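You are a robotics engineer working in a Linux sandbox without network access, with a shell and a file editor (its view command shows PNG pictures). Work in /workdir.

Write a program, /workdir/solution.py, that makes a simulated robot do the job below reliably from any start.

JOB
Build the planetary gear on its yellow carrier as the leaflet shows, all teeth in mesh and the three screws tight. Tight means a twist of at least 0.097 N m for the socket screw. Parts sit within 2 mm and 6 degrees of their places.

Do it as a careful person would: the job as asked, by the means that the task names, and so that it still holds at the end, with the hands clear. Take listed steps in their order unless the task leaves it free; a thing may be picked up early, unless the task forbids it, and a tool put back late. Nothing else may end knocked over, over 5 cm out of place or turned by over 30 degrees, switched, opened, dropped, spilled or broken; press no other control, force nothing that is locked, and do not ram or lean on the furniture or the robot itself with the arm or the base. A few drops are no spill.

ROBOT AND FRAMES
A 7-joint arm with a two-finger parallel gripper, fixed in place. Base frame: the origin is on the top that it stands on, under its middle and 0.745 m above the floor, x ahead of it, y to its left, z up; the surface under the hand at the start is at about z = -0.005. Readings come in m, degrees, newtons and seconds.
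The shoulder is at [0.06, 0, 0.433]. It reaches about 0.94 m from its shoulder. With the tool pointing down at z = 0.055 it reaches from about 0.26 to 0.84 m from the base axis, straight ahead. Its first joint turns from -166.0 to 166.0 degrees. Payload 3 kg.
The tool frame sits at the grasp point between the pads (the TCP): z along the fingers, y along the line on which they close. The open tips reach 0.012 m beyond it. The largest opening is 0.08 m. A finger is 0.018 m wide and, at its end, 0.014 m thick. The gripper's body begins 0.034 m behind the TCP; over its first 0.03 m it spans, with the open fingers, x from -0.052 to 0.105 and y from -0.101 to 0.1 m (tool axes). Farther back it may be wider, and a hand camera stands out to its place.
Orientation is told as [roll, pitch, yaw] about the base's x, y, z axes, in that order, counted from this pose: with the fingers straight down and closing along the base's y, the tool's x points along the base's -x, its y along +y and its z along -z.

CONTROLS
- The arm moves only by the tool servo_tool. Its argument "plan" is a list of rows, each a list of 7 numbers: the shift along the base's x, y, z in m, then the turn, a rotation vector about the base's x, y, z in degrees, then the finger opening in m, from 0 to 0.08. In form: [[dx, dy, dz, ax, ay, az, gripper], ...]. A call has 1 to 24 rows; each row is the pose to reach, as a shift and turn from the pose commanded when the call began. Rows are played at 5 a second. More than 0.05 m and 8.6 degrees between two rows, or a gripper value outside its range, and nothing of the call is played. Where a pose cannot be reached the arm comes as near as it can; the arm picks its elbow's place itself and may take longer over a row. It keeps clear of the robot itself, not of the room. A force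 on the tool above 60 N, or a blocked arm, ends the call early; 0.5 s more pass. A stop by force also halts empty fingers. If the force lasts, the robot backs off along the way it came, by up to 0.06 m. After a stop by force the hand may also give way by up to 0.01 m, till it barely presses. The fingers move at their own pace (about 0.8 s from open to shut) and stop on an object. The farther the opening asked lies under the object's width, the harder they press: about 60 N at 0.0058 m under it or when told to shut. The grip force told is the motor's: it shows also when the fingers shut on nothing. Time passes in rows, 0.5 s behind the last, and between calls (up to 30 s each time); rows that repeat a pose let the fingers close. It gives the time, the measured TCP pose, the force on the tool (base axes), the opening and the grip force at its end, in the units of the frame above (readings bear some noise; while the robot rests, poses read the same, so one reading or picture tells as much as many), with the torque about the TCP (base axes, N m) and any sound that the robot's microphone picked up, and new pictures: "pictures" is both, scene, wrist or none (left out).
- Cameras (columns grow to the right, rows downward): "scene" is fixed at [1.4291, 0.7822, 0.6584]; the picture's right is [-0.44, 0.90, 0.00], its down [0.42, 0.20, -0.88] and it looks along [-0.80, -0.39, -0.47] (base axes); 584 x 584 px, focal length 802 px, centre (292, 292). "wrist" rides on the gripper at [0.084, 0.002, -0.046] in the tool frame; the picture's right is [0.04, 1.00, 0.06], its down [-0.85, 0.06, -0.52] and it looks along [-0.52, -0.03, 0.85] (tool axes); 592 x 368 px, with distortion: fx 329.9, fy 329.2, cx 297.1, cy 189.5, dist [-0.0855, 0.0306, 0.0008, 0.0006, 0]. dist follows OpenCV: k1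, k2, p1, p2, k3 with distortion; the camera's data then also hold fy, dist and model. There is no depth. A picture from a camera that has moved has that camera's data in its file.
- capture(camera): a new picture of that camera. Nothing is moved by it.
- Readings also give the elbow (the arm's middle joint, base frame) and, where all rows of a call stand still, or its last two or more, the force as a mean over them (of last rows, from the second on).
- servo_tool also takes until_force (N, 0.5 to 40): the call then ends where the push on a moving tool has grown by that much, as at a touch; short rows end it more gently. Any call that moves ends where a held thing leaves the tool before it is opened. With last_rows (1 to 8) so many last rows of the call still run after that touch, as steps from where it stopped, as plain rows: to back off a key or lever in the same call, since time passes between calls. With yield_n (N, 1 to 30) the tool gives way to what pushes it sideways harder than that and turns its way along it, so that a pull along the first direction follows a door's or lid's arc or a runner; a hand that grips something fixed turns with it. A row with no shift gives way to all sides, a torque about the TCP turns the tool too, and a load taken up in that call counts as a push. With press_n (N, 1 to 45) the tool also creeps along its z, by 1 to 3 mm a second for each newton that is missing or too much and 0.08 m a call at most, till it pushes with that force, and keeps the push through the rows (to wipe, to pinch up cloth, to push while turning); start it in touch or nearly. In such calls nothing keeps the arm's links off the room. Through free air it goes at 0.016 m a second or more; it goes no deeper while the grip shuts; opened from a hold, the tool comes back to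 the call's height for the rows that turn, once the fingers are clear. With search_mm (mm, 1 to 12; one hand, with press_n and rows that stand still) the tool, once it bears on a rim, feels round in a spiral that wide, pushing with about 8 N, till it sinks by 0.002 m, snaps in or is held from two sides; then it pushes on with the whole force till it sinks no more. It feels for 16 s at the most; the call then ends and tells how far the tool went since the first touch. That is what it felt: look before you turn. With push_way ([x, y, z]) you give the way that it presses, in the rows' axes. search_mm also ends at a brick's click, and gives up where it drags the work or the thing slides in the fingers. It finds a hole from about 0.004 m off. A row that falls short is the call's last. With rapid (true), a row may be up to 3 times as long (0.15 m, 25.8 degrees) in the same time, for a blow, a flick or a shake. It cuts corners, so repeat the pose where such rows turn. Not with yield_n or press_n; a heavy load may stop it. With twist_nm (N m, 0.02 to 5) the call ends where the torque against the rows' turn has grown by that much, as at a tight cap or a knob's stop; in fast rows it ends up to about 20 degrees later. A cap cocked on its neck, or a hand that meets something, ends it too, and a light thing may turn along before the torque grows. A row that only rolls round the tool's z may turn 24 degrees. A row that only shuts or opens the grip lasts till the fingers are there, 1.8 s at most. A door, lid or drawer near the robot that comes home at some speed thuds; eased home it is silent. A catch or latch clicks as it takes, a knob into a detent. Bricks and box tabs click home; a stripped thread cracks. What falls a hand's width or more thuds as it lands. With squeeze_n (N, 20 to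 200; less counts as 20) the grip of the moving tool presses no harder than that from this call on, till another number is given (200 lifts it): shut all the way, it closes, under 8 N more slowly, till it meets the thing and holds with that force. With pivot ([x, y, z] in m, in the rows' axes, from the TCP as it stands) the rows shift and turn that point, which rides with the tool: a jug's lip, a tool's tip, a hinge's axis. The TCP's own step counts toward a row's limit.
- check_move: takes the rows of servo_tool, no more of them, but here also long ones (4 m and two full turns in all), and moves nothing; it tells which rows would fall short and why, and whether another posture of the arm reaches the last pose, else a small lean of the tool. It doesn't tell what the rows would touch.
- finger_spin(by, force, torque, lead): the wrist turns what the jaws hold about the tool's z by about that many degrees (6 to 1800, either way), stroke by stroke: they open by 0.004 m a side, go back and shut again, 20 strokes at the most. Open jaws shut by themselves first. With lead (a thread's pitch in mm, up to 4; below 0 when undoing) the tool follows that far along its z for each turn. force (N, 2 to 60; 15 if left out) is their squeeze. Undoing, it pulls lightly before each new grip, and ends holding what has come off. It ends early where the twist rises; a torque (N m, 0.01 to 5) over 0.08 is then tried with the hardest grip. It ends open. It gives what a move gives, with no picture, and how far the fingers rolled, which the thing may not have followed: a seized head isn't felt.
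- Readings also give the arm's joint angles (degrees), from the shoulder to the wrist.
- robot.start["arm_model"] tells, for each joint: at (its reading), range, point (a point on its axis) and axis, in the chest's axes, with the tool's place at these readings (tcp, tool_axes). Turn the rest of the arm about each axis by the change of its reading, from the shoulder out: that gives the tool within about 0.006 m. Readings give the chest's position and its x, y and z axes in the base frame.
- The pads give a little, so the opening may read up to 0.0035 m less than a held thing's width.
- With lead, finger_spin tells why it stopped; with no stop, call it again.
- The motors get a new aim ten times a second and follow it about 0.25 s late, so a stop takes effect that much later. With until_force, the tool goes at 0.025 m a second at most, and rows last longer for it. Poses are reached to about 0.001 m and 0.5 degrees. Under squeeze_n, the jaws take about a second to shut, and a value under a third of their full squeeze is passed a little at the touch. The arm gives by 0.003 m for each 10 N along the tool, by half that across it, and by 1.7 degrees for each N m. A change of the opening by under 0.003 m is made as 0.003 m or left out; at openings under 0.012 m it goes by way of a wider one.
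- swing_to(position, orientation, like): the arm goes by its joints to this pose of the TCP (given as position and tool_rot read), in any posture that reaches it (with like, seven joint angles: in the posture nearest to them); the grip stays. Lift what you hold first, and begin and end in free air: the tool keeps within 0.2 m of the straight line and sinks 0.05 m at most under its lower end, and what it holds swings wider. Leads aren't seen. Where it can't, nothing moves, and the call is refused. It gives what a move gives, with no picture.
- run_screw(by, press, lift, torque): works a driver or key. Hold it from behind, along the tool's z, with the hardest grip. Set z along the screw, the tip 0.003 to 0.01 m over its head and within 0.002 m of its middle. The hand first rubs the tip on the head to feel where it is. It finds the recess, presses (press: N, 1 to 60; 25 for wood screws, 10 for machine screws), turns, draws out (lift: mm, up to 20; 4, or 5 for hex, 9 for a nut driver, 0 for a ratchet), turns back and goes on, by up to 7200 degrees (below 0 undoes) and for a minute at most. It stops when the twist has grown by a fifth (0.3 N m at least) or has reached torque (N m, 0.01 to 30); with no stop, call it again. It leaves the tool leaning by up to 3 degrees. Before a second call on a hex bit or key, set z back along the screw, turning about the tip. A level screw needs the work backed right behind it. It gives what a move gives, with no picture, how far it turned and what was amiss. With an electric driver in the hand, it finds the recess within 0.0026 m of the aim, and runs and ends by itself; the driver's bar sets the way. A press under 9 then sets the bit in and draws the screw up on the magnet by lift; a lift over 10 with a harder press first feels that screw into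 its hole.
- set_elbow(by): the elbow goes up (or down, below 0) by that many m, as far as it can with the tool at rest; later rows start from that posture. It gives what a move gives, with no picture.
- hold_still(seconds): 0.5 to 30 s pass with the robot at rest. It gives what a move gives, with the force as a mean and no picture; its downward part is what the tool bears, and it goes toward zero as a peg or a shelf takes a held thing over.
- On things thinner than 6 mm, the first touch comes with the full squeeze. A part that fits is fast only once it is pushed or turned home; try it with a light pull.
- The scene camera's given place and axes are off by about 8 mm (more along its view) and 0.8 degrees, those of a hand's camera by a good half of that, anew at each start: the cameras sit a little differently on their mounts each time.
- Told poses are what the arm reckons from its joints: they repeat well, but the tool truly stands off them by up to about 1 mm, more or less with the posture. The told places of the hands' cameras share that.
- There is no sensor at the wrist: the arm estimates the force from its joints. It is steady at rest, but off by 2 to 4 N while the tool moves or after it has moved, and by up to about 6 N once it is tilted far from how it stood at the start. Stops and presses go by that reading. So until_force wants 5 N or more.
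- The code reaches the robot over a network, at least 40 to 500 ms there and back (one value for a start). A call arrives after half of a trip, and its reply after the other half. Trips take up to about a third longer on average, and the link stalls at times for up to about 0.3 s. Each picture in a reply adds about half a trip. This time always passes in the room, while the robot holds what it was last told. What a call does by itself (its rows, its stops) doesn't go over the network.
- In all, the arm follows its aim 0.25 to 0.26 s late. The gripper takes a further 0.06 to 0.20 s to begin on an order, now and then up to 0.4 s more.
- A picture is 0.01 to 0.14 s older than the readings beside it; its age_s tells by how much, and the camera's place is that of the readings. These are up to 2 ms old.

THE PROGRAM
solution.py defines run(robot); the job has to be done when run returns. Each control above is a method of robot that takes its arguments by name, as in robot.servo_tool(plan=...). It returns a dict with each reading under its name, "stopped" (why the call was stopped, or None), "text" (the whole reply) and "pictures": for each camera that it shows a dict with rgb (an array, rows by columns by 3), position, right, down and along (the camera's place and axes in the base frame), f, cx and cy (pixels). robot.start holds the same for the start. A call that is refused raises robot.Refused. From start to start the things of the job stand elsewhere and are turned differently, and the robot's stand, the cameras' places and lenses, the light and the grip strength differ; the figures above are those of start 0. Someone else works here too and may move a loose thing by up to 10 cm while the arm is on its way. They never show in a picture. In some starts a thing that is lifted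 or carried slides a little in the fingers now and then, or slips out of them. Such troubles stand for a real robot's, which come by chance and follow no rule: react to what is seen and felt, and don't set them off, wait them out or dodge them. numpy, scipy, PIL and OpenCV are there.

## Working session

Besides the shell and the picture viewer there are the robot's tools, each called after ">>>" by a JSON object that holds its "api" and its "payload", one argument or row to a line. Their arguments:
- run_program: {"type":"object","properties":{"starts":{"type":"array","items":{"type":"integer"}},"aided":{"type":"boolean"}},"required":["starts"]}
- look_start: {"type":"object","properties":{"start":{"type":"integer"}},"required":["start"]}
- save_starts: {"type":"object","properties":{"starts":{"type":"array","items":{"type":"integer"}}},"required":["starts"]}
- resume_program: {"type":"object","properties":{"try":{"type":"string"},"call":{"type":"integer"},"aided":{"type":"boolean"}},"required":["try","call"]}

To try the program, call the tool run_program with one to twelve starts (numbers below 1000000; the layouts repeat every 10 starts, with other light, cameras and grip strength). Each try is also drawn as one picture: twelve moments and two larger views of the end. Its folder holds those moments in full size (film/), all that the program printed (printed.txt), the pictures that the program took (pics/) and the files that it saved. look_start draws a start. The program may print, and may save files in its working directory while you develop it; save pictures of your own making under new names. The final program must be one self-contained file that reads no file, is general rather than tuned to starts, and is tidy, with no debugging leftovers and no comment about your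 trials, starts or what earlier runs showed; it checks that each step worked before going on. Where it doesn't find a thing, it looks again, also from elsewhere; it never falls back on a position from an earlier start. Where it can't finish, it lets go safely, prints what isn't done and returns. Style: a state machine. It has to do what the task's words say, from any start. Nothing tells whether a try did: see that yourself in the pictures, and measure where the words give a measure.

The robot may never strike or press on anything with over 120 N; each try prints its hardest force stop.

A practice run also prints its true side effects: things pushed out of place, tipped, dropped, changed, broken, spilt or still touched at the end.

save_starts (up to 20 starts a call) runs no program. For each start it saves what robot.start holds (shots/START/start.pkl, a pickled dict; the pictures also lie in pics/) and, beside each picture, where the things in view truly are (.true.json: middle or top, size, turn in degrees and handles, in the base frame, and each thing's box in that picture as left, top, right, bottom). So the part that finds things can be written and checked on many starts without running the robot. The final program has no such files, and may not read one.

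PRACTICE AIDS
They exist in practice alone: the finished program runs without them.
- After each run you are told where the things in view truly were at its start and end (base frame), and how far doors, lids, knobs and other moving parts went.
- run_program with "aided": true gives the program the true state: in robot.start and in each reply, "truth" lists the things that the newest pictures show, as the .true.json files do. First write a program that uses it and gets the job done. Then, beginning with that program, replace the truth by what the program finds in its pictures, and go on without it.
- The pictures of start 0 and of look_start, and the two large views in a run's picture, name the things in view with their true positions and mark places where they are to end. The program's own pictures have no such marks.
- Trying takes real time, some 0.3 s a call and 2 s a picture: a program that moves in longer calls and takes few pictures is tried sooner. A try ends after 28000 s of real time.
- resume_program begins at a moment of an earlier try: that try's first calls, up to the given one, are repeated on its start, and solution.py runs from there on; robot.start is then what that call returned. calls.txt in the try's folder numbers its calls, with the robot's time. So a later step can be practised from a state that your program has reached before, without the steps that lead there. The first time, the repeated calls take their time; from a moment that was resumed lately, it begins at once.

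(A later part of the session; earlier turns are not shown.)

```bash
cd /workdir && sed -n 331,800p src/h_job.py
```

```text
        touched = arm.feel(shifted(pose, -UP * 5 * MM))
        if self.sticks(arm.measured[2] - pose[2]):
            arm.push(pose)
            NOTE("pushed", (arm.measured - pose) * [1000, 1000, 1000, 1, 1, 1])
        if arm.jolted:
            touched = arm.feel(shifted(pose, -UP * 5 * MM))
        excess = arm.measured[2] - pose[2] if touched else -np.inf
        arm.go([over], 0.06)
        return excess

    def check_seat(self):
        """Presses on the part and feels whether it is down in its seat."""
        bench, kind = self.bench, self.kind
        seat = bench.seat(kind, self.number)
        bench.look_at_carrier(self.upright_over(seat.top, seat.turn))
        seat = bench.seat(kind, self.number)
        turns, out = (seat.turn + 120 * np.arange(3), RING.radius - 4) if kind is RING else ([seat.turn], 0)
        excess = [self.touch(self.upright_over(seat.top + heading(turn) * out * seat.unit, turn),
                             kind.grip[2] * seat.unit, (kind.entry - kind.seat) * seat.unit) for turn in turns]
        NOTE("seat", np.array(excess) / MM)
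        usual, slack = (np.median(self.felt), 1.8 * MM) if self.felt else (0.3 * MM, 2.2 * MM)
        if np.abs(np.array(excess) - usual).max() > slack:
            bench.fitted.remove((kind, self.number))
            if max(excess) > usual:
                bench.loose.append(replace(seat, top=seat.top + UP * np.mean(np.maximum(excess, 0)), doubt=4 * MM))
            raise Trouble(f"the {kind.name} is not in its seat")
        self.felt += excess
        return self.succeed

    def succeed(self):
        self.done.add((self.kind, self.number))
        self.setbacks, self.shunned = 0, []
        self.bench.rise(self.bench.carrier.bench + 0.11, 0.08)
        self.arm.jaws(WIDE_OPEN)
        return self.choose_part

    # ---- the screws

    def reach_screw(self):
        """Feels the keeper beside the screw, so that the fingers can work just clear of it."""
        bench = self.bench
        seat = bench.seat(SCREW, self.number)
        bench.look_at_carrier(self.upright_over(seat.top, seat.turn))
        seat = bench.seat(SCREW, self.number)
        stand = self.upright_over(at_height(seat.top, bench.carrier.centre[2] + SCREW.entry * seat.unit), seat.turn)
        excess = self.touch(stand, self.opening(2.3 * MM), 10 * MM)
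        NOTE("keeper", excess / MM)
        if abs(excess) > 4 * MM:
            raise Trouble("the fingers do not get down to the keeper")
        self.put = shifted(stand, UP * excess)
        self.proud = np.inf
        return self.gauge_screw

    def gauge_screw(self):
        """Feels how far the head still stands off the keeper."""
        arm, head = self.arm, SCREW_HEAD * self.bench.carrier.scale
        over = shifted(self.put, UP * (head + 10 * MM))
        arm.go([at_height(arm.pose, over[2]), over], 0.06)
        arm.shut(20)
        arm.feel(shifted(self.put, UP * (head - 3 * MM)), 6)
        before, self.proud = self.proud, arm.measured[2] - self.put[2] - head
        NOTE("proud", self.proud / MM)
        arm.go([shifted(self.put, UP * (head + self.proud + 3 * MM))], 0.06)
        arm.jaws(self.opening(2.3 * MM))
        if self.proud < -2 * MM:
            self.bench.fitted.remove((SCREW, self.number))
            raise Trouble("the screw is not in its hole")
        if self.proud > max(1.1 * MM, before - 0.3 * MM):
            raise Trouble("the screw does not go down")
        if arm.feel(shifted(self.put, UP * 1.7 * MM)):
            raise Trouble("the fingers met something at the screw")
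        return self.run_down if self.proud > 1.1 * MM else self.tighten

    def strokes_for(self, depth, length):
        """How many whole strokes of that length sink the screw by that depth."""
        return int(depth / (SCREW_LEAD * self.bench.carrier.scale) * 360 / length)

    def stroke(self, middle, length, squeeze, count=1):
        """Turns the wrist back, shuts the fingers on the screw, turns it and opens them."""
        arm, wide = self.arm, self.opening(2.3 * MM)
        angles = np.tile([-1, 1, 3, 3, 3, 1, -1, -3, -3, -3], count) * length / 6
        stopped = arm.play(turned(middle, angles), np.tile([wide] * 4 + [0] * 5 + [wide], count), squeeze_n=squeeze)
        if stopped or apart(arm.measured, arm.pose) > 2.5 * MM:
            raise Trouble("the fingers met something at the screw")

    def run_down(self):
        """Turns the screw with a light grip until its head is nearly down."""
        middle = self.arm.pose
        for _ in range(self.strokes_for(self.proud - 0.25 * MM, 2 * STROKE)):
            self.stroke(middle, STROKE, 20, 2)
        return self.gauge_screw

    def resists(self, middle):
        """A slow stroke with the hardest grip; tells whether the wrist felt the twist of a tight screw."""
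        arm, way = self.arm, turned(middle, np.linspace(0.5, -0.5, 11) * HARD_STROKE)
        arm.go(way[:1])
        arm.shut(200)
        stopped = arm.play(way, twist_nm=TIGHT)
        arm.jaws(self.opening(2.3 * MM))
        arm.go(way[-1:])
        if stopped and "torque" not in stopped:
            raise Trouble("the fingers met something at the screw")
        return bool(stopped)

    def tighten(self):
        """More hard strokes than the gap takes, until the wrist feels the twist or the whole work turns along."""
        bench, middle = self.bench, shifted(self.put, UP * 0.8 * MM)
        self.arm.go(turned(middle, [-HARD_STROKE / 2]))
        first = bench.snap()
        TRUE(self, "before")
        for left in range(self.strokes_for(max(self.proud, 0) + 0.65 * MM, HARD_STROKE), -15, -1):
            if left > 0:
                self.stroke(middle, HARD_STROKE, 200)
            firm = left <= 0 and self.resists(middle)
            dragged = turn_between(first, bench.snap(), bench.carrier, middle[:3])
            TRUE(self, firm or left > 0, dragged)
            if firm or dragged < -2:
                bench.carrier.centre = swung(bench.carrier.centre, dragged, middle[:3])
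                bench.carrier.turn += dragged
                TRUE(self, "end")
                return self.succeed
        raise Trouble("the screw does not get tight")

    # ---- when a step has not worked

    def back_away(self):
        if self.bench.carrier:
            self.bench.rise(max(self.bench.carrier.bench + 0.18, self.arm.pose[2] + 0.01), 0.06)

    def resting_pose(self):
        """Where to set the part down: on a bare spot if it came off a peg, else where it was."""
        bench, kind = self.bench, self.kind
        for spot in bench.bare if kind.foot and kind is not SCREW else ():
            poses = self.hold.poses(replace(self.part, top=spot + UP * kind.height * bench.unit), spot[2])
            gaps = self.body.clearance(shifted(poses, UP * 5 * MM), self.opening(3.5 * MM), bench.obstacles())
            cost = bench.strain(poses) + np.abs(poses[:, 3] - self.arm.pose[3]) / 300
            cost[gaps < 3 * MM] = np.inf
            if np.isfinite(cost.min()) and all(apart(part.top, spot) > 0.04 for part in bench.loose):
                return poses[cost.argmin()]
        return self.pick

    def let_go(self):
        """Sets down what is in the hand, and gets the hand clear."""
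        arm, bench = self.arm, self.bench
        if self.holds():
            self.back_away()
            rest = self.resting_pose()
            bench.travel(self.viewing(rest))
            arm.feel(self.raised(rest))
            if arm.feel(shifted(rest, -UP * MM)) and self.kind is SCREW and arm.measured[2] > rest[2] + 4 * MM:
                arm.play([arm.pose] * 2, press_n=9, search_mm=4, push_way=[0, 0, -1])
        if bench.load is not None:
            arm.jaws(max(arm.width + 4 * MM, self.opening(2 * MM)))
        bench.load = None
        self.back_away()
        arm.jaws(WIDE_OPEN)

    def recover(self):
        """Gets clear and looks again. A part in the hand gets a second go before it is gripped anew."""
        if self.holds() and self.setbacks % 2:
            self.back_away()
        else:
            self.shunned += [] if self.pick is None else [self.pick[3]]
            self.let_go()
        return self.find_carrier_again if self.calibrated else self.find_carrier

    def find_carrier_again(self):
        bench = self.bench
        for shift in (0, *spokes(4) * 0.1):
            view = bench.look_down_at(bench.carrier.centre + shift, 0.32, bench.carrier.bench + 0.17)
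            if view and bench.sight_carrier(view, 0.13):
                return self.carry if self.holds() else self.find_parts
        raise Trouble("the carrier is not found")

    # ---- the end

    def stand_clear(self):
        self.let_go()

    def undone(self):
        counts = {kind: sum((kind, number) not in self.done for number in range(kind.count)) for kind in ORDER}
        return [f"{count} x {kind.name} not {'tight' if kind is SCREW else 'fitted'}"
                for kind, count in counts.items() if count]


def run(robot):
    job = Job(robot)
    state, reason = job.find_carrier, None
    while state:
        try:
            state = state()
        except (Trouble, robot.Refused) as trouble:
            NOTE("TROUBLE", trouble)
            job.setbacks, reason = job.setbacks + 1, trouble
            state = job.recover if job.setbacks < 7 else job.stand_clear if job.setbacks < 9 else None
    if job.undone():
        print(f"Not done, because {reason}:", "; ".join(job.undone()))
```

```bash
cd /workdir && ls; ls -d */038* 2>/dev/null | head -20; cat dev/sm.py | head -60; cat dev/spy.py; cat dev/calls.py; cat dev/mkres.py
```

```text
build.sh
dev
mont.py
nv.sh
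pics
runs
shots
solution.py
src
start0
v
runs/038_start53
runs/038_start70
runs/038_start71
runs/038_start72
runs/038_start74
runs/038_start75
runs/038_start76
runs/038_start77
runs/038_start78
runs/038_start79
# compact summary of runs: sm.py PREFIX [-v]
import sys,glob,re
V='-v' in sys.argv
num=lambda s:[float(x) for x in re.findall(r'-?(?:\d+\.?\d*(?:e-?\d+)?|inf)',s)]
for d in sorted(glob.glob('/workdir/runs/'+sys.argv[1]+'*')):
    out=[]; cur=[]; odd=False
    def flush():
        global cur,odd
        if cur and (odd or V): out.append(' '.join(cur))
        cur=[]; odd=False
    for l in open(d+'/notes.txt'):
        n,_,l=l.strip().partition(' '); w=l.split(' ')[0]
        if w=='=====': flush(); t=l.split(); cur=[f"[{n}]"+(t[1] if t[1] in('planet','sun','ring','keeper') else t[2])+t[3]]
        elif w=='measure':
            v=num(l); bad=abs(v[5])>2.5 or v[6]<.35 or v[7]<.5 or v[9]<.45
            if V or bad: cur.append(f'z{v[5]:.1f},a{v[6]:.1f},s{v[7]:.1f}'+(f',c{v[9]}' if v[9]<.45 else '')); odd|=bad
        elif w=='replan': v=num(l); cur.append(f'p{v[1]:.0f}') if len(v)>1 and v[1] else 0
        elif w=='inserted': v=num(l); cur.append(f"i{v[2]:.1f}"); odd|=v[2]>2 and 'True' in l and ('ring0' not in cur[0] or 'bearing' in cur[0] or len(cur)>3)
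        elif w in('pushed',): v=num(l[l.index('['):]); cur.append(f"{w}({v[0]:.1f},{v[1]:.1f},{v[2]:.1f})"); odd=True
        elif w=='seat': v=num(l); cur.append('seat'+','.join(f'{x:.1f}' for x in v)); odd|=max(map(abs,v))>1.5
        elif w in('keeper','proud'): cur.append(w[0]+'%.1f'%num(l)[0])
        elif w=='tighten': t=l[8:].replace("'",'').split(', ')[1:-1]; cur.append(f't{len(t)}x{t.count("x")}:{t[-1]}' if t else l[8:]); odd|=V or '-t' in sys.argv
        elif w=='carrier':
            v=num(l)
            if 'None' in l: cur.append('nocar') if V else 0
            elif max(abs(v[2]),abs(v[3]))>2.2 or abs(v[5])>1.5: cur.append(f'car({v[2]:.1f},{v[3]:.1f},{v[5]:.1f})'); odd=True
        elif w=='sync': v=num(l); cur.append('sync%.1f'%sum(x*x for x in v[:3])**.5)
        elif w=='elbow': cur.append('e%.2f'%num(l)[0]) if V else 0
        elif w=='elbow2': v=num(l[6:]); bad=v[0]>.12 or max(map(abs,v[8:11]))>1.3; odd|=bad; cur.append('E%.2f/%.1f'%(v[0],max(map(abs,v[8:11])))) if bad else 0
        elif w=='swing': cur.append('swing'); odd=True
        elif w=='TROUBLE': cur.append(f'!!{n} '+l[8:110]); odd=True
        elif w=='Traceback': cur.append(l[-500:]); odd=True
        elif w=='!' and not l.endswith("can': 'row 1'}") and 'would fall' not in l and 'sank and' not in l and 'torque grew' not in l and not re.match(r"! \w+ \{'hardest",l): cur.append(f'!{n}'+l[1:100]); odd=True
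    flush(); print('##',d[14:],open(d+'/printed.txt').read().strip()[:150]); print(('\n' if V else ' | ').join(out))


_run = run
def run(robot):
    import pickle, time, traceback
    log = []
    def pack():
        for p in log[-1][2]['pictures'].values() if log else ():
            if p['rgb'].ndim == 3: p['rgb'] = cv2.imencode('.png', p['rgb'])[1]
    class Spy:
        start = robot.start
        Refused = robot.Refused
        def __getattr__(self, name):
            def call(**kw):
                pack(); r = getattr(robot, name)(**kw)
                st = [f.name for f in traceback.extract_stack()[:-1]]
                log.append((name, kw, r, st[len(st) - 1 - st[::-1].index('run'):], _state() if name == 'capture' else {}))
                TAG['last'] = r; TAG['n'] = len(log); r['real'] = __import__('os').times().elapsed
                extra = {k: v for k, v in r.items() if k not in KNOWN and not k.startswith('stopped')}
                if extra or r.get('stopped') and 'as was asked' not in r['stopped']: NOTE('!', st[-3], (r.get('stopped') or '')[:70], extra)
                return r
            return call
    try:
        _run(Spy())
    except BaseException:
        NOTE(traceback.format_exc())
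        print('CRASH')
    finally:
        pack()
        pickle.dump((globals().get("_ST", robot.start), log), open('log.pkl', 'wb'))
        NOTE('cpu', round(time.process_time()), __import__('resource').getrusage(0).ru_maxrss // 1024)
TAG = {'n': 0}
KNOWN = ['real', 'text', 'time', 'position', 'tool_rot', 'contact_force', 'wrist_torque', 'opening', 'finger_force', 'joint angles', 'elbow', "joints allow a turn about the tool's z of", 'chest position', 'chest axes', 'truth', 'pictures', 'mean force', 'taken', 'every row is in reach', 'stops so far', 'the tool went since the first touch']
def restore(job, s):
    b = job.bench; K = {k.name: k for k in ORDER}
    mk = lambda p: Part(K[p[0]], np.array(p[1]), *p[2:])
    b.mount, b.cast, b.carrier = s['mount'], s['cast'], Carrier(*s['carrier'])
    b.leaflet, b.key = s['leaflet'] and Box(*s['leaflet']), [Post(*s['key'][0]), Box(*s['key'][1])] if s['key'] and len(s['key']) == 2 else []
    b.fitted = [(K[k], n) for k, n in s['fitted']]; b.loose = [mk(p) for p in s['loose']]
    job.kind, job.number, job.pick, job.put = K.get(s['kind']), s['number'], s['pick'], s.get('put')
    job.done = {(K[k], n) for k, n in s.get('done', [f for f in s['fitted'] if 'screw' not in f[0]])}; job.calibrated = True
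    b.bare, b.load, job.hold, job.rise = s.get('bare', []), s.get('load'), s.get('hold') and Hold(*s['hold']), s.get('rise', 0)
    job.part = s['part'] and next((p for p in b.loose if apart(p.top, s['part'][1]) < 1e-6), mk(s['part']))
_init = Job.__init__
def _keep(self, robot):
    _init(self, robot); TAG['job'] = self
Job.__init__ = _keep
def _state():
    j = TAG['job']; b = j.bench; c = b.carrier
    pp = lambda p: p and (p.kind.name, p.top.copy(), p.unit, p.turn)
    bb = lambda x: x and (x.centre, x.half, x.axes)
    return dict(mount=b.mount, cast=b.cast, carrier=c and (c.centre, c.turn, c.scale), kind=j.kind and j.kind.name, number=j.number,
                part=pp(j.part), pose=j.arm.measured, cmd=j.arm.pose.copy(), width=j.arm.width, fitted=[(k.name, n) for k, n in b.fitted],
                loose=[pp(p) for p in b.loose], leaflet=bb(b.leaflet), key=b.key and [(b.key[0].top, b.key[0].radius), bb(b.key[1])], pick=j.pick, done=[(k.name, n) for k, n in j.done],
                put=j.put, bare=list(b.bare), load=b.load, hold=j.hold and (j.hold.pitch, j.hold.twist), rise=j.rise)
def NOTE(*a):
    import re
    text = re.sub(r'\s+', ' ', ' '.join(map(str, a)))
    text = re.sub(r'-?\d+\.\d{3,}(e-?\d+)?', lambda m: '%.4g' % round(float(m[0]), 4), text)
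    with open('notes.txt', 'a') as f: print(TAG['n'], text, file=f)
np.set_printoptions(precision=4, suppress=True, linewidth=170, legacy='1.25')
if hasattr(Job, 'exp'):
    _exp = Job.exp
    def _guard(self):
        try: return _exp(self)
        except Exception as e: raise SystemError(e)
    Job.exp = _guard
def TRUE(job, *a):
    if 'truth' not in TAG['last']:
        TAG.setdefault('tr', []).append(a[-1] if a[0] else 'x')
        if a[0] == 'end': NOTE('tighten', TAG.pop('tr'))
        return
    r = TAG['last']
    if a[0] == 'before':
        job.robot.capture(camera='scene'); r = job.robot.capture(camera='wrist'); TAG['tr'] = []
    if a[0] == 'end': return NOTE('tighten', ' '.join(TAG['tr']))
    s = [t['yaw'] for t in r['truth'] if t['name'][:8] == 'socket s' and apart(t['centre'], job.put) < .02] + [np.nan]
    c = [t['yaw'] for t in r['truth'] if t['name'][:8] == 'planet c'] + [np.nan]
    if a[0] == 'before': TAG['y0'] = (s[0], c[0]); return
    TAG['tr'].append('%s%.0f' % ('' if a[0] else 'x', wrap(TAG['y0'][0] - s[0])) + ('/%.1f/%.1f' % (wrap(c[0] - TAG['y0'][1]), a[1]) if a[1] or abs(wrap(c[0] - TAG['y0'][1])) > .5 else ''))
from lib import *
start,log=load('runs/'+sys.argv[1]); a,b=int(sys.argv[2]),int(sys.argv[3])
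for i,(n,kw,r,st,tag) in list(enumerate(log,1))[a-1:b]:
    if 'position' in r: print(i,[x for x in st if x not in ('play','play_all')][-2:],{k:v for k,v in kw.items() if k!='plan'},len(kw.get('plan',[])),r['position'],r['tool_rot'],'F',r['contact_force'],'w',r['opening'],r['finger_force'],(r['stopped'] or '')[11:24])
    else: print(i,n)
# mkres.py run call state  -> dev/res.py that restores the job's state at that capture call
from lib import *
start,log=load('runs/'+sys.argv[1]); i=int(sys.argv[2])
s=next(e[4] for e in log[:i][::-1] if e[4]); last=dict(next(e[2] for e in log[:i][::-1] if 'position' in e[2]))
if log[i-1][0]!='capture':
    s['cmd']=np.array([*last['position'],s['cmd'][3]+wrap(last['tool_rot'][2]-s['cmd'][3]),0,0]); s['width']=last['opening']
st=dict(start.get('first',start)); pickle.dump((s,st,last),open('/workdir/dev/res.pkl','wb'))
open('/workdir/dev/res.py','w').write(f'''

import pickle as _p
_S, _ST, _LAST = _p.load(open('/workdir/dev/res.pkl', 'rb'))
_b = Bench.__init__
def _bi(self, robot):
    robot.start = _ST
    _b(self, robot)
Bench.__init__ = _bi
_fc = Job.find_carrier
def _first(self):
    Job.find_carrier = _fc
    restore(self, _S)
    self.arm.reading, self.arm.pose, self.arm.opening = _LAST, _S.get('cmd', _S['pose']), min(_S['width'], 0.08)
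    return self.{sys.argv[3]}
Job.find_carrier = _first
''')
```

```bash
cd /workdir && grep -n "swing\|TROUBLE" runs/038_start70/notes.txt runs/038_start71/notes.txt | cut -c1-260; grep -n -i "swing" runs/038_start70/calls.txt | cut -c1-400 | head; grep -n -i "refus" -r runs/038_start70/*.txt | cut -c1-400| head
```

```text
runs/038_start70/notes.txt:217:636 ! swing_toward {'would fall short': 'row 9, 10, 11, 12, 13, 14, 15, 16 (row 9: joint 5, 6 at its end (1 is at the shoulder); short by 0.011 m and 1.0 degrees; another posture of the arm reaches the last pose)'}
runs/038_start70/notes.txt:218:637 ! swing_toward {'would fall short': 'row 9, 10, 11, 12, 13, 14, 15 (row 9: joint 5, 6 at its end (1 is at the shoulder); short by 0.006 m and 0.0 degrees; another posture of the arm reaches the last pose)'}
runs/038_start70/notes.txt:219:638 ! swing_toward {'would fall short': 'row 9, 10, 11, 12, 13 (row 9: joint 5, 6 at its end (1 is at the shoulder); short by 0.008 m and 0.0 degrees; another posture of the arm reaches the last pose)'}
runs/038_start70/notes.txt:220:639 ! swing_toward {'would fall short': 'row 9, 10, 11 (row 9: joint 5, 6 at its end (1 is at the shoulder); short by 0.008 m and 1.0 degrees; another posture of the arm reaches the last pose)'}
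runs/038_start70/notes.txt:221:640 ! swing_toward {'would fall short': 'row 10 (row 10: joint 5, 6 at its end (1 is at the shoulder); short by 0.015 m and 0.0 degrees; no clear posture reaches the last pose from here; it does with the tool turned by [15.0, -3.
runs/038_start70/notes.txt:222:642 swing [ 98.3 10.4 -62.1 148.9 -154.4 -33.1 26.7] [ 30.81 -1.281 0.5318 130.1 3.107 56.66 -156.2] True 0.03 0.03
runs/038_start70/notes.txt:223:642 swing [ 98.3 10.4 -62.1 148.9 -154.4 -33.1 26.7] [ 47.5 -11.28 -0.0092 142.7 0.0066 48.63 -119.7] True 0.03 0.03
runs/038_start70/notes.txt:224:642 swing [ 98.3 10.4 -62.1 148.9 -154.4 -33.1 26.7] [ 47.53 -11.27 -0.0038 142.6 0.0062 48.6 0.0526] True 0.03 0.03
runs/038_start70/notes.txt:225:642 swing [ 98.3 10.4 -62.1 148.9 -154.4 -33.1 26.7] [ 47.51 -11.29 -0.0066 142.7 0.0131 48.62 -89.98] True 0.03 0.03
runs/038_start70/notes.txt:226:642 TROUBLE no free way is found
runs/038_start70/notes.txt:227:645 ! swing_toward {'would fall short': 'row 2, 3, 4, 5, 6, 7, 8, 9 (row 2: joint 5, 6 at its end (1 is at the shoulder); short by 0.015 m and 0.0 degrees; another posture of the arm reaches the last pose)'}
runs/038_start70/notes.txt:228:646 ! swing_toward {'would fall short': 'row 2, 3, 4, 5, 6, 7, 8 (row 2: joint 5, 6 at its end (1 is at the shoulder); short by 0.013 m and 0.0 degrees; another posture of the arm reaches the last pose)'}
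runs/038_start70/notes.txt:229:647 ! swing_toward {'would fall short': 'row 2, 3, 4, 5, 6 (row 2: joint 5, 6 at its end (1 is at the shoulder); short by 0.013 m and 0.0 degrees; another posture of the arm reaches the last pose)'}
runs/038_start70/notes.txt:230:648 ! swing_toward {'would fall short': 'row 2, 3, 4 (row 2: joint 5, 6 at its end (1 is at the shoulder); short by 0.014 m and 0.0 degrees; another posture of the arm reaches the last pose)'}
runs/038_start70/notes.txt:231:649 ! swing_toward {'would fall short': 'row 2, 3 (row 2: joint 5, 6 at its end (1 is at the shoulder); short by 0.008 m and 0.0 degrees; no clear posture reaches the last pose from here; it does with the tool turned by [15.0, -3
runs/038_start70/notes.txt:232:649 swing [ 86.7 5.4 -47.6 148.1 -163.9 -32.8 37.7] [ 53.47 -3.465 -4.637 134.1 -32.1 63.9 -52.94] True 0.03 0.03
runs/038_start70/notes.txt:233:649 swing [ 86.7 5.4 -47.6 148.1 -163.9 -32.8 37.7] [ 47.53 -11.28 -0.0092 142.7 0.0066 48.63 -119.7] True 0.03 0.03
runs/038_start70/notes.txt:234:649 swing [ 86.7 5.4 -47.6 148.1 -163.9 -32.8 37.7] [ 47.57 -11.27 -0.0038 142.6 0.0062 48.6 0.0527] True 0.03 0.03
runs/038_start70/notes.txt:235:649 swing [ 86.7 5.4 -47.6 148.1 -163.9 -32.8 37.7] [ 47.54 -11.29 -0.0066 142.7 0.0131 48.62 -89.98] True 0.03 0.03
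runs/038_start70/notes.txt:243:657 ! swing_toward {'would fall short': 'row 2, 3, 4, 5, 6, 7, 8, 9 (row 2: joint 5, 6 at its end (1 is at the shoulder); short by 0.015 m and 0.0 degrees; another posture of the arm reaches the last pose)'}
runs/038_start70/notes.txt:244:658 ! swing_toward {'would fall short': 'row 2, 3, 4, 5, 6, 7, 8 (row 2: joint 5, 6 at its end (1 is at the shoulder); short by 0.013 m and 0.0 degrees; another posture of the arm reaches the last pose)'}
runs/038_start70/notes.txt:245:659 ! swing_toward {'would fall short': 'row 2, 3, 4, 5, 6 (row 2: joint 5, 6 at its end (1 is at the shoulder); short by 0.013 m and 0.0 degrees; another posture of the arm reaches the last pose)'}
runs/038_start70/notes.txt:246:660 ! swing_toward {'would fall short': 'row 2, 3, 4 (row 2: joint 5, 6 at its end (1 is at the shoulder); short by 0.014 m and 0.0 degrees; another posture of the arm reaches the last pose)'}
runs/038_start70/notes.txt:247:661 ! swing_toward {'would fall short': 'row 2, 3 (row 2: joint 5, 6 at its end (1 is at the shoulder); short by 0.008 m and 0.0 degrees; no clear posture reaches the last pose from here; it does with the tool turned by [15.0, -3
runs/038_start70/notes.txt:248:661 swing [ 86.7 5.4 -47.6 148.1 -163.9 -32.8 37.7] [ 53.47 -3.465 -4.637 134.1 -32.1 63.9 -52.94] True 0.03 0.03
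runs/038_start70/notes.txt:249:661 swing [ 86.7 5.4 -47.6 148.1 -163.9 -32.8 37.7] [ 47.53 -11.28 -0.0092 142.7 0.0066 48.63 -119.7] True 0.03 0.03
runs/038_start70/notes.txt:250:661 swing [ 86.7 5.4 -47.6 148.1 -163.9 -32.8 37.7] [ 47.57 -11.27 -0.0038 142.6 0.0062 48.6 0.0527] True 0.03 0.03
runs/038_start70/notes.txt:251:661 swing [ 86.7 5.4 -47.6 148.1 -163.9 -32.8 37.7] [ 47.54 -11.29 -0.0066 142.7 0.0131 48.62 -89.98] True 0.03 0.03
runs/038_start70/notes.txt:252:661 TROUBLE no free way is found
runs/038_start70/notes.txt:254:672 ! swing_toward {'would fall short': 'row 7, 8, 9, 10, 11, 12, 13, 14 (row 7: joint 5, 6 at its end (1 is at the shoulder); short by 0.014 m and 0.0 degrees; another posture of the arm reaches the last pose)'}
runs/038_start70/notes.txt:255:673 ! swing_toward {'would fall short': 'row 7, 8, 9, 10, 11, 12 (row 7: joint 5, 6 at its end (1 is at the shoulder); short by 0.016 m and 0.0 degrees; another posture of the arm reaches the last pose)'}
runs/038_start70/notes.txt:256:674 ! swing_toward {'would fall short': 'row 7, 8, 9, 10 (row 7: joint 5, 6 at its end (1 is at the shoulder); short by 0.017 m and 0.0 degrees; another posture of the arm reaches the last pose)'}
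runs/038_start70/notes.txt:257:675 ! swing_toward {'would fall short': 'row 7, 8, 9 (row 7: joint 5, 6 at its end (1 is at the shoulder); short by 0.009 m and 0.0 degrees; another posture of the arm reaches the last pose)'}
runs/038_start70/notes.txt:258:676 ! swing_toward {'would fall short': 'row 7 (row 7: joint 5, 6 at its end (1 is at the shoulder); short by 0.013 m and 0.0 degrees; no clear posture reaches the last pose from here; it does with the tool turned by [15.0, -3.0,
runs/038_start70/notes.txt:259:678 swing [ 93.7 7.1 -54.1 149.8 -159.6 -31.2 34.3] [ 53.47 -3.465 -4.637 134.1 -32.1 63.9 -52.94] True 0.03 0.03
runs/038_start70/notes.txt:327:945 swing [ 76.8 -6.3 -41.1 135.4 -5.5 49.5 2.3] [ 97.98 -26.92 -0.1947 154.9 -2.45 63.84 -188.8 ] True 0.03 0.03
runs/038_start71/notes.txt:156:440 TROUBLE a move ended early (stopped in row 5: the held thing left the tool; the commanded pose is now the measured one)
runs/038_start71/notes.txt:237:587 TROUBLE a move ended early (stopped in row 8: the held thing left the tool; the commanded pose is now the measured one)
runs/038_start71/notes.txt:323:719 swing [ 48.5 20.4 -118.4 140.2 22.8 52.2 -67.4] [-106.9 -63.15 -7.867 172.3 -13.54 78.31 -207.3] False 0.03 0.03
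runs/038_start71/notes.txt:324:719 swing [ 48.5 20.4 -118.4 140.2 22.8 52.2 -67.4] [-68.82 -11.26 -0.0081 142.7 -0.0522 48.58 -50.29] True 0.03 0.03
runs/038_start71/notes.txt:342:737 swing [-67.9 -11.2 -0.9 142.7 -0.2 48.4 -50. ] [-106.9 -63.15 -7.867 172.3 -13.54 78.31 -207.3] False 0.03 0.03
runs/038_start71/notes.txt:343:737 swing [-67.9 -11.2 -0.9 142.7 -0.2 48.4 -50. ] [-68.82 -11.26 -0.0081 142.7 -0.0522 48.58 -50.29] True 0.03 0.03
runs/038_start71/notes.txt:361:755 TROUBLE no free way is found
679:679 993.1 s swing_to
946:946 1596.2 s swing_to
```

```bash
cd /workdir && sed -n 296,375p runs/038_start71/notes.txt | cut -c1-210 | awk 'NR<14 || NR%5==0 || /plan|TROUBLE|=====|measure/'; sed -n 205,217p runs/038_start70/notes.txt | cut -c1-200; python3 dev/calls.py 038_start70 620 636 | cut -c1-170
```

```text
680 elbow2 0.0692 [ 15.5 -22.9 -150. 162.6 -73. 11.7 75.4] [-0.034 -0.2725 0.2014 -0.07 0.07 -0.07 ]
683 carrier 0.02 0 (array([-0.1425, -0.1632, -0.224 ]), 0.0442)
688 inserted True [ 0.2141 0.1647 -0.6429 -0.3575 0. 0. ]
693 carrier 0.02 0 (array([ 0.1451, 0.1514, -0.2247]), -0.0773)
694 elbow 0.1739 [ 46.2 -44.4 -122.6 136.2 -69.1 39.2 -3.1]
695 ! touch {'out of reach, approached as far as the arm can': 'row 1'}
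695 elbow2 0.0654 [ 76.7 -26.3 -150.8 140.1 -37.6 20.7 -22.2] [ 0.1127 -0.0781 -0.456 -0.1412 0.07 0.17 ]
699 seat [0.3505]
702 ===== spacer collar 2
702 plan 3.207 Hold(pitch=-12, twist=0) [ -0.0001 -0.2047 0.0286 102. -12. 0. ]
702 elbow 0.1294 [ 59.2 -39.9 -138. 136.1 -66.7 27.9 -3.7]
703 ! look_at_part {'out of reach, approached as far as the arm can': 'row 1'}
703 elbow2 0.0695 [ 77.7 -32. -154.7 138.5 -48.5 17.5 -14.8] [ 0.0946 0.3898 -0.4193 -0.061 -0.151 -0.251 ]
705 ! travel {'would fall short': "row 18, 20, 21, 22, 23, 24 (row 18: the arm would meet the robot's body; short by 0.014 m and 5.0 degrees; another posture of the arm reaches the last pose)"}
710 ! travel {'would fall short': 'row 17, 18, 19, 20, 21, 22, 23, 24 (row 17: joint 4, 7 at its end (1 is at the shoulder); short by 0.022 m and 7.0 degrees; another posture of the arm reaches the last pose)'}
715 ! travel {'would fall short': 'row 17, 18, 19, 20, 21, 22, 23, 24 (row 17: joint 3, 4, 7 at its end (1 is at the shoulder); short by 0.028 m and 10.0 degrees; another posture of the arm reaches the last pos
721 ! travel {'would fall short': "row 18, 19, 20, 21, 22, 23, 24 (row 18: the arm would meet the robot's body; short by 0.01 m and 3.0 degrees; another posture of the arm reaches the last pose)"}
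726 ! travel {'would fall short': "row 16, 17, 18, 19, 20, 21, 22, 23, 24 (row 16: the arm would meet the robot's body; short by 0.015 m and 5.0 degrees; another posture of the arm reaches the last pose)"}
731 ! travel {'would fall short': "row 14, 15, 16, 17, 18, 19, 20, 21, 22, 23, 24 (row 14: the arm would meet the robot's body; short by 0.009 m and 3.0 degrees; another posture of the arm reaches the last pose
736 ! travel {'would fall short': "row 17, 18, 19, 20, 21, 22, 23, 24 (row 17: the arm would meet the robot's body; short by 0.021 m and 0.0 degrees; another posture of the arm reaches the last pose)"}
740 ! travel {'would fall short': "row 18, 19, 20, 21, 22, 23, 24 (row 18: the arm would meet the robot's body; short by 0.01 m and 3.0 degrees; another posture of the arm reaches the last pose)"}
745 ! travel {'would fall short': "row 15, 16, 17, 18, 19, 20, 21, 22, 23, 24 (row 15: the arm would meet the robot's body; short by 0.009 m and 3.0 degrees; another posture of the arm reaches the last pose)"}
750 ! travel {'would fall short': "row 15, 16, 17, 18, 19, 20, 21, 22, 23, 24 (row 15: the arm would meet the robot's body; short by 0.025 m and 10.0 degrees; another posture of the arm reaches the last pose)"}
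755 ! travel {'would fall short': "row 17, 18, 19, 20, 21, 22, 23, 24 (row 17: the arm would meet the robot's body; short by 0.013 m and 0.0 degrees; another posture of the arm reaches the last pose)"}
755 TROUBLE no free way is found
779 stock socket screw [ 0.5093 -0.6581 0.0283] 0.82
788 stock socket screw [ 0.5093 -0.6593 0.0283] 0.91
788 ===== spacer collar 2
788 plan 3.308 Hold(pitch=32, twist=0) [ -0.0008 -0.2023 0.0298 -84. 32. 0. ]
624 ! travel {'would fall short': 'row 13, 14, 15, 16, 17, 18, 19, 20, 21, 22, 23 (row 13: joint 5, 6 at its end (1 is at the shoulder); short by 0.009 m and 1.0 degrees; another posture of the arm re
625 ! travel {'would fall short': 'row 13, 14, 15, 16, 17, 18, 19, 20, 21, 22, 23, 24 (row 13: joint 5, 6 at its end (1 is at the shoulder); short by 0.031 m and 2.0 degrees; another posture of the ar
626 ! travel {'would fall short': 'row 11, 12, 13, 14, 15, 16, 17, 18, 19, 20, 21, 22, 23, 24 (row 11: joint 5, 6 at its end (1 is at the shoulder); short by 0.008 m and 1.0 degrees; another posture o
627 ! travel {'would fall short': 'row 10, 11, 12, 13, 14, 15, 16, 17, 18, 19, 20, 21, 22, 23, 24 (row 10: joint 5, 6 at its end (1 is at the shoulder); short by 0.021 m and 2.0 degrees; another postu
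628 ! travel {'would fall short': 'row 8, 9, 10, 11, 12, 13, 14, 15, 16, 17, 18, 19, 20, 21, 22, 23, 24 (row 8: joint 5, 6 at its end (1 is at the shoulder); short by 0.017 m and 1.0 degrees; another 
629 ! travel {'would fall short': 'row 7, 8, 9, 10, 11, 12, 13, 14, 15, 16, 17, 18, 19, 20, 21, 22, 23, 24 (row 7: joint 5, 6 at its end (1 is at the shoulder); short by 0.009 m and 2.0 degrees; anoth
630 ! travel {'would fall short': 'row 7, 8, 9, 10, 11, 12, 13, 14, 15, 16, 17, 18, 19, 20, 21, 22, 23, 24 (row 7: joint 5, 6 at its end (1 is at the shoulder); short by 0.028 m and 1.0 degrees; anoth
631 ! travel {'would fall short': 'row 6, 7, 8, 9, 10, 11, 12, 13, 14, 15, 16, 17, 18, 19, 20, 21, 22, 23, 24 (row 6: joint 5, 6 at its end (1 is at the shoulder); short by 0.021 m and 0.0 degrees; an
632 ! travel {'would fall short': 'row 6, 7, 8, 9, 10, 11, 12, 13, 14, 15, 16, 17, 18, 19, 20, 21, 22, 23, 24 (row 6: joint 5, 6 at its end (1 is at the shoulder); short by 0.025 m and 1.0 degrees; an
633 ! travel {'would fall short': 'row 5, 6, 7, 8, 9, 10, 11, 12, 13, 14, 15, 16, 17, 18, 19, 20, 21, 22, 23, 24 (row 5: joint 5, 6 at its end (1 is at the shoulder); short by 0.005 m and 1.0 degrees;
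634 ! travel {'would fall short': 'row 5, 6, 7, 8, 9, 10, 11, 12, 13, 14, 15, 16, 17, 18, 19, 20, 21, 22, 23, 24 (row 5: joint 5, 6 at its end (1 is at the shoulder); short by 0.01 m and 0.0 degrees; 
635 ! travel {'would fall short': 'row 5, 6, 7, 8, 9, 10, 11, 12, 13, 14, 15, 16, 17, 18, 19, 20, 21, 22, 23, 24 (row 5: joint 5, 6 at its end (1 is at the shoulder); short by 0.025 m and 1.0 degrees;
636 ! swing_toward {'would fall short': 'row 9, 10, 11, 12, 13, 14, 15, 16 (row 9: joint 5, 6 at its end (1 is at the shoulder); short by 0.011 m and 1.0 degrees; another posture of the arm reaches th
620 ['grasp', 'shut'] {'squeeze_n': 40} 6 [0.2254, 0.1958, 0.0198] [0.1, -6.1, 167.2] F [-0.1, -1.4, -0.4] w 0.0343 34.8 
621 ['grasp', 'go'] {} 5 [0.2255, 0.1954, 0.035] [0.1, -6.1, 167.2] F [-3.0, -0.8, -4.5] w 0.0343 34.8 
622 ['grasp', 'go'] {} 8 [0.2366, 0.1932, 0.1397] [0.1, -6.1, 167.2] F [-1.3, -0.4, -3.6] w 0.0343 35.1 
623 ['travel', 'raise_elbow'] {'by': 0.3} 0 [0.2366, 0.1934, 0.1396] [0.1, -6.1, 167.2] F [-1.4, -0.3, -3.5] w 0.0343 35.2 
624 check_move
625 check_move
626 check_move
627 check_move
628 check_move
629 check_move
630 check_move
631 check_move
632 check_move
633 check_move
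634 check_move
635 check_move
636 check_move
```

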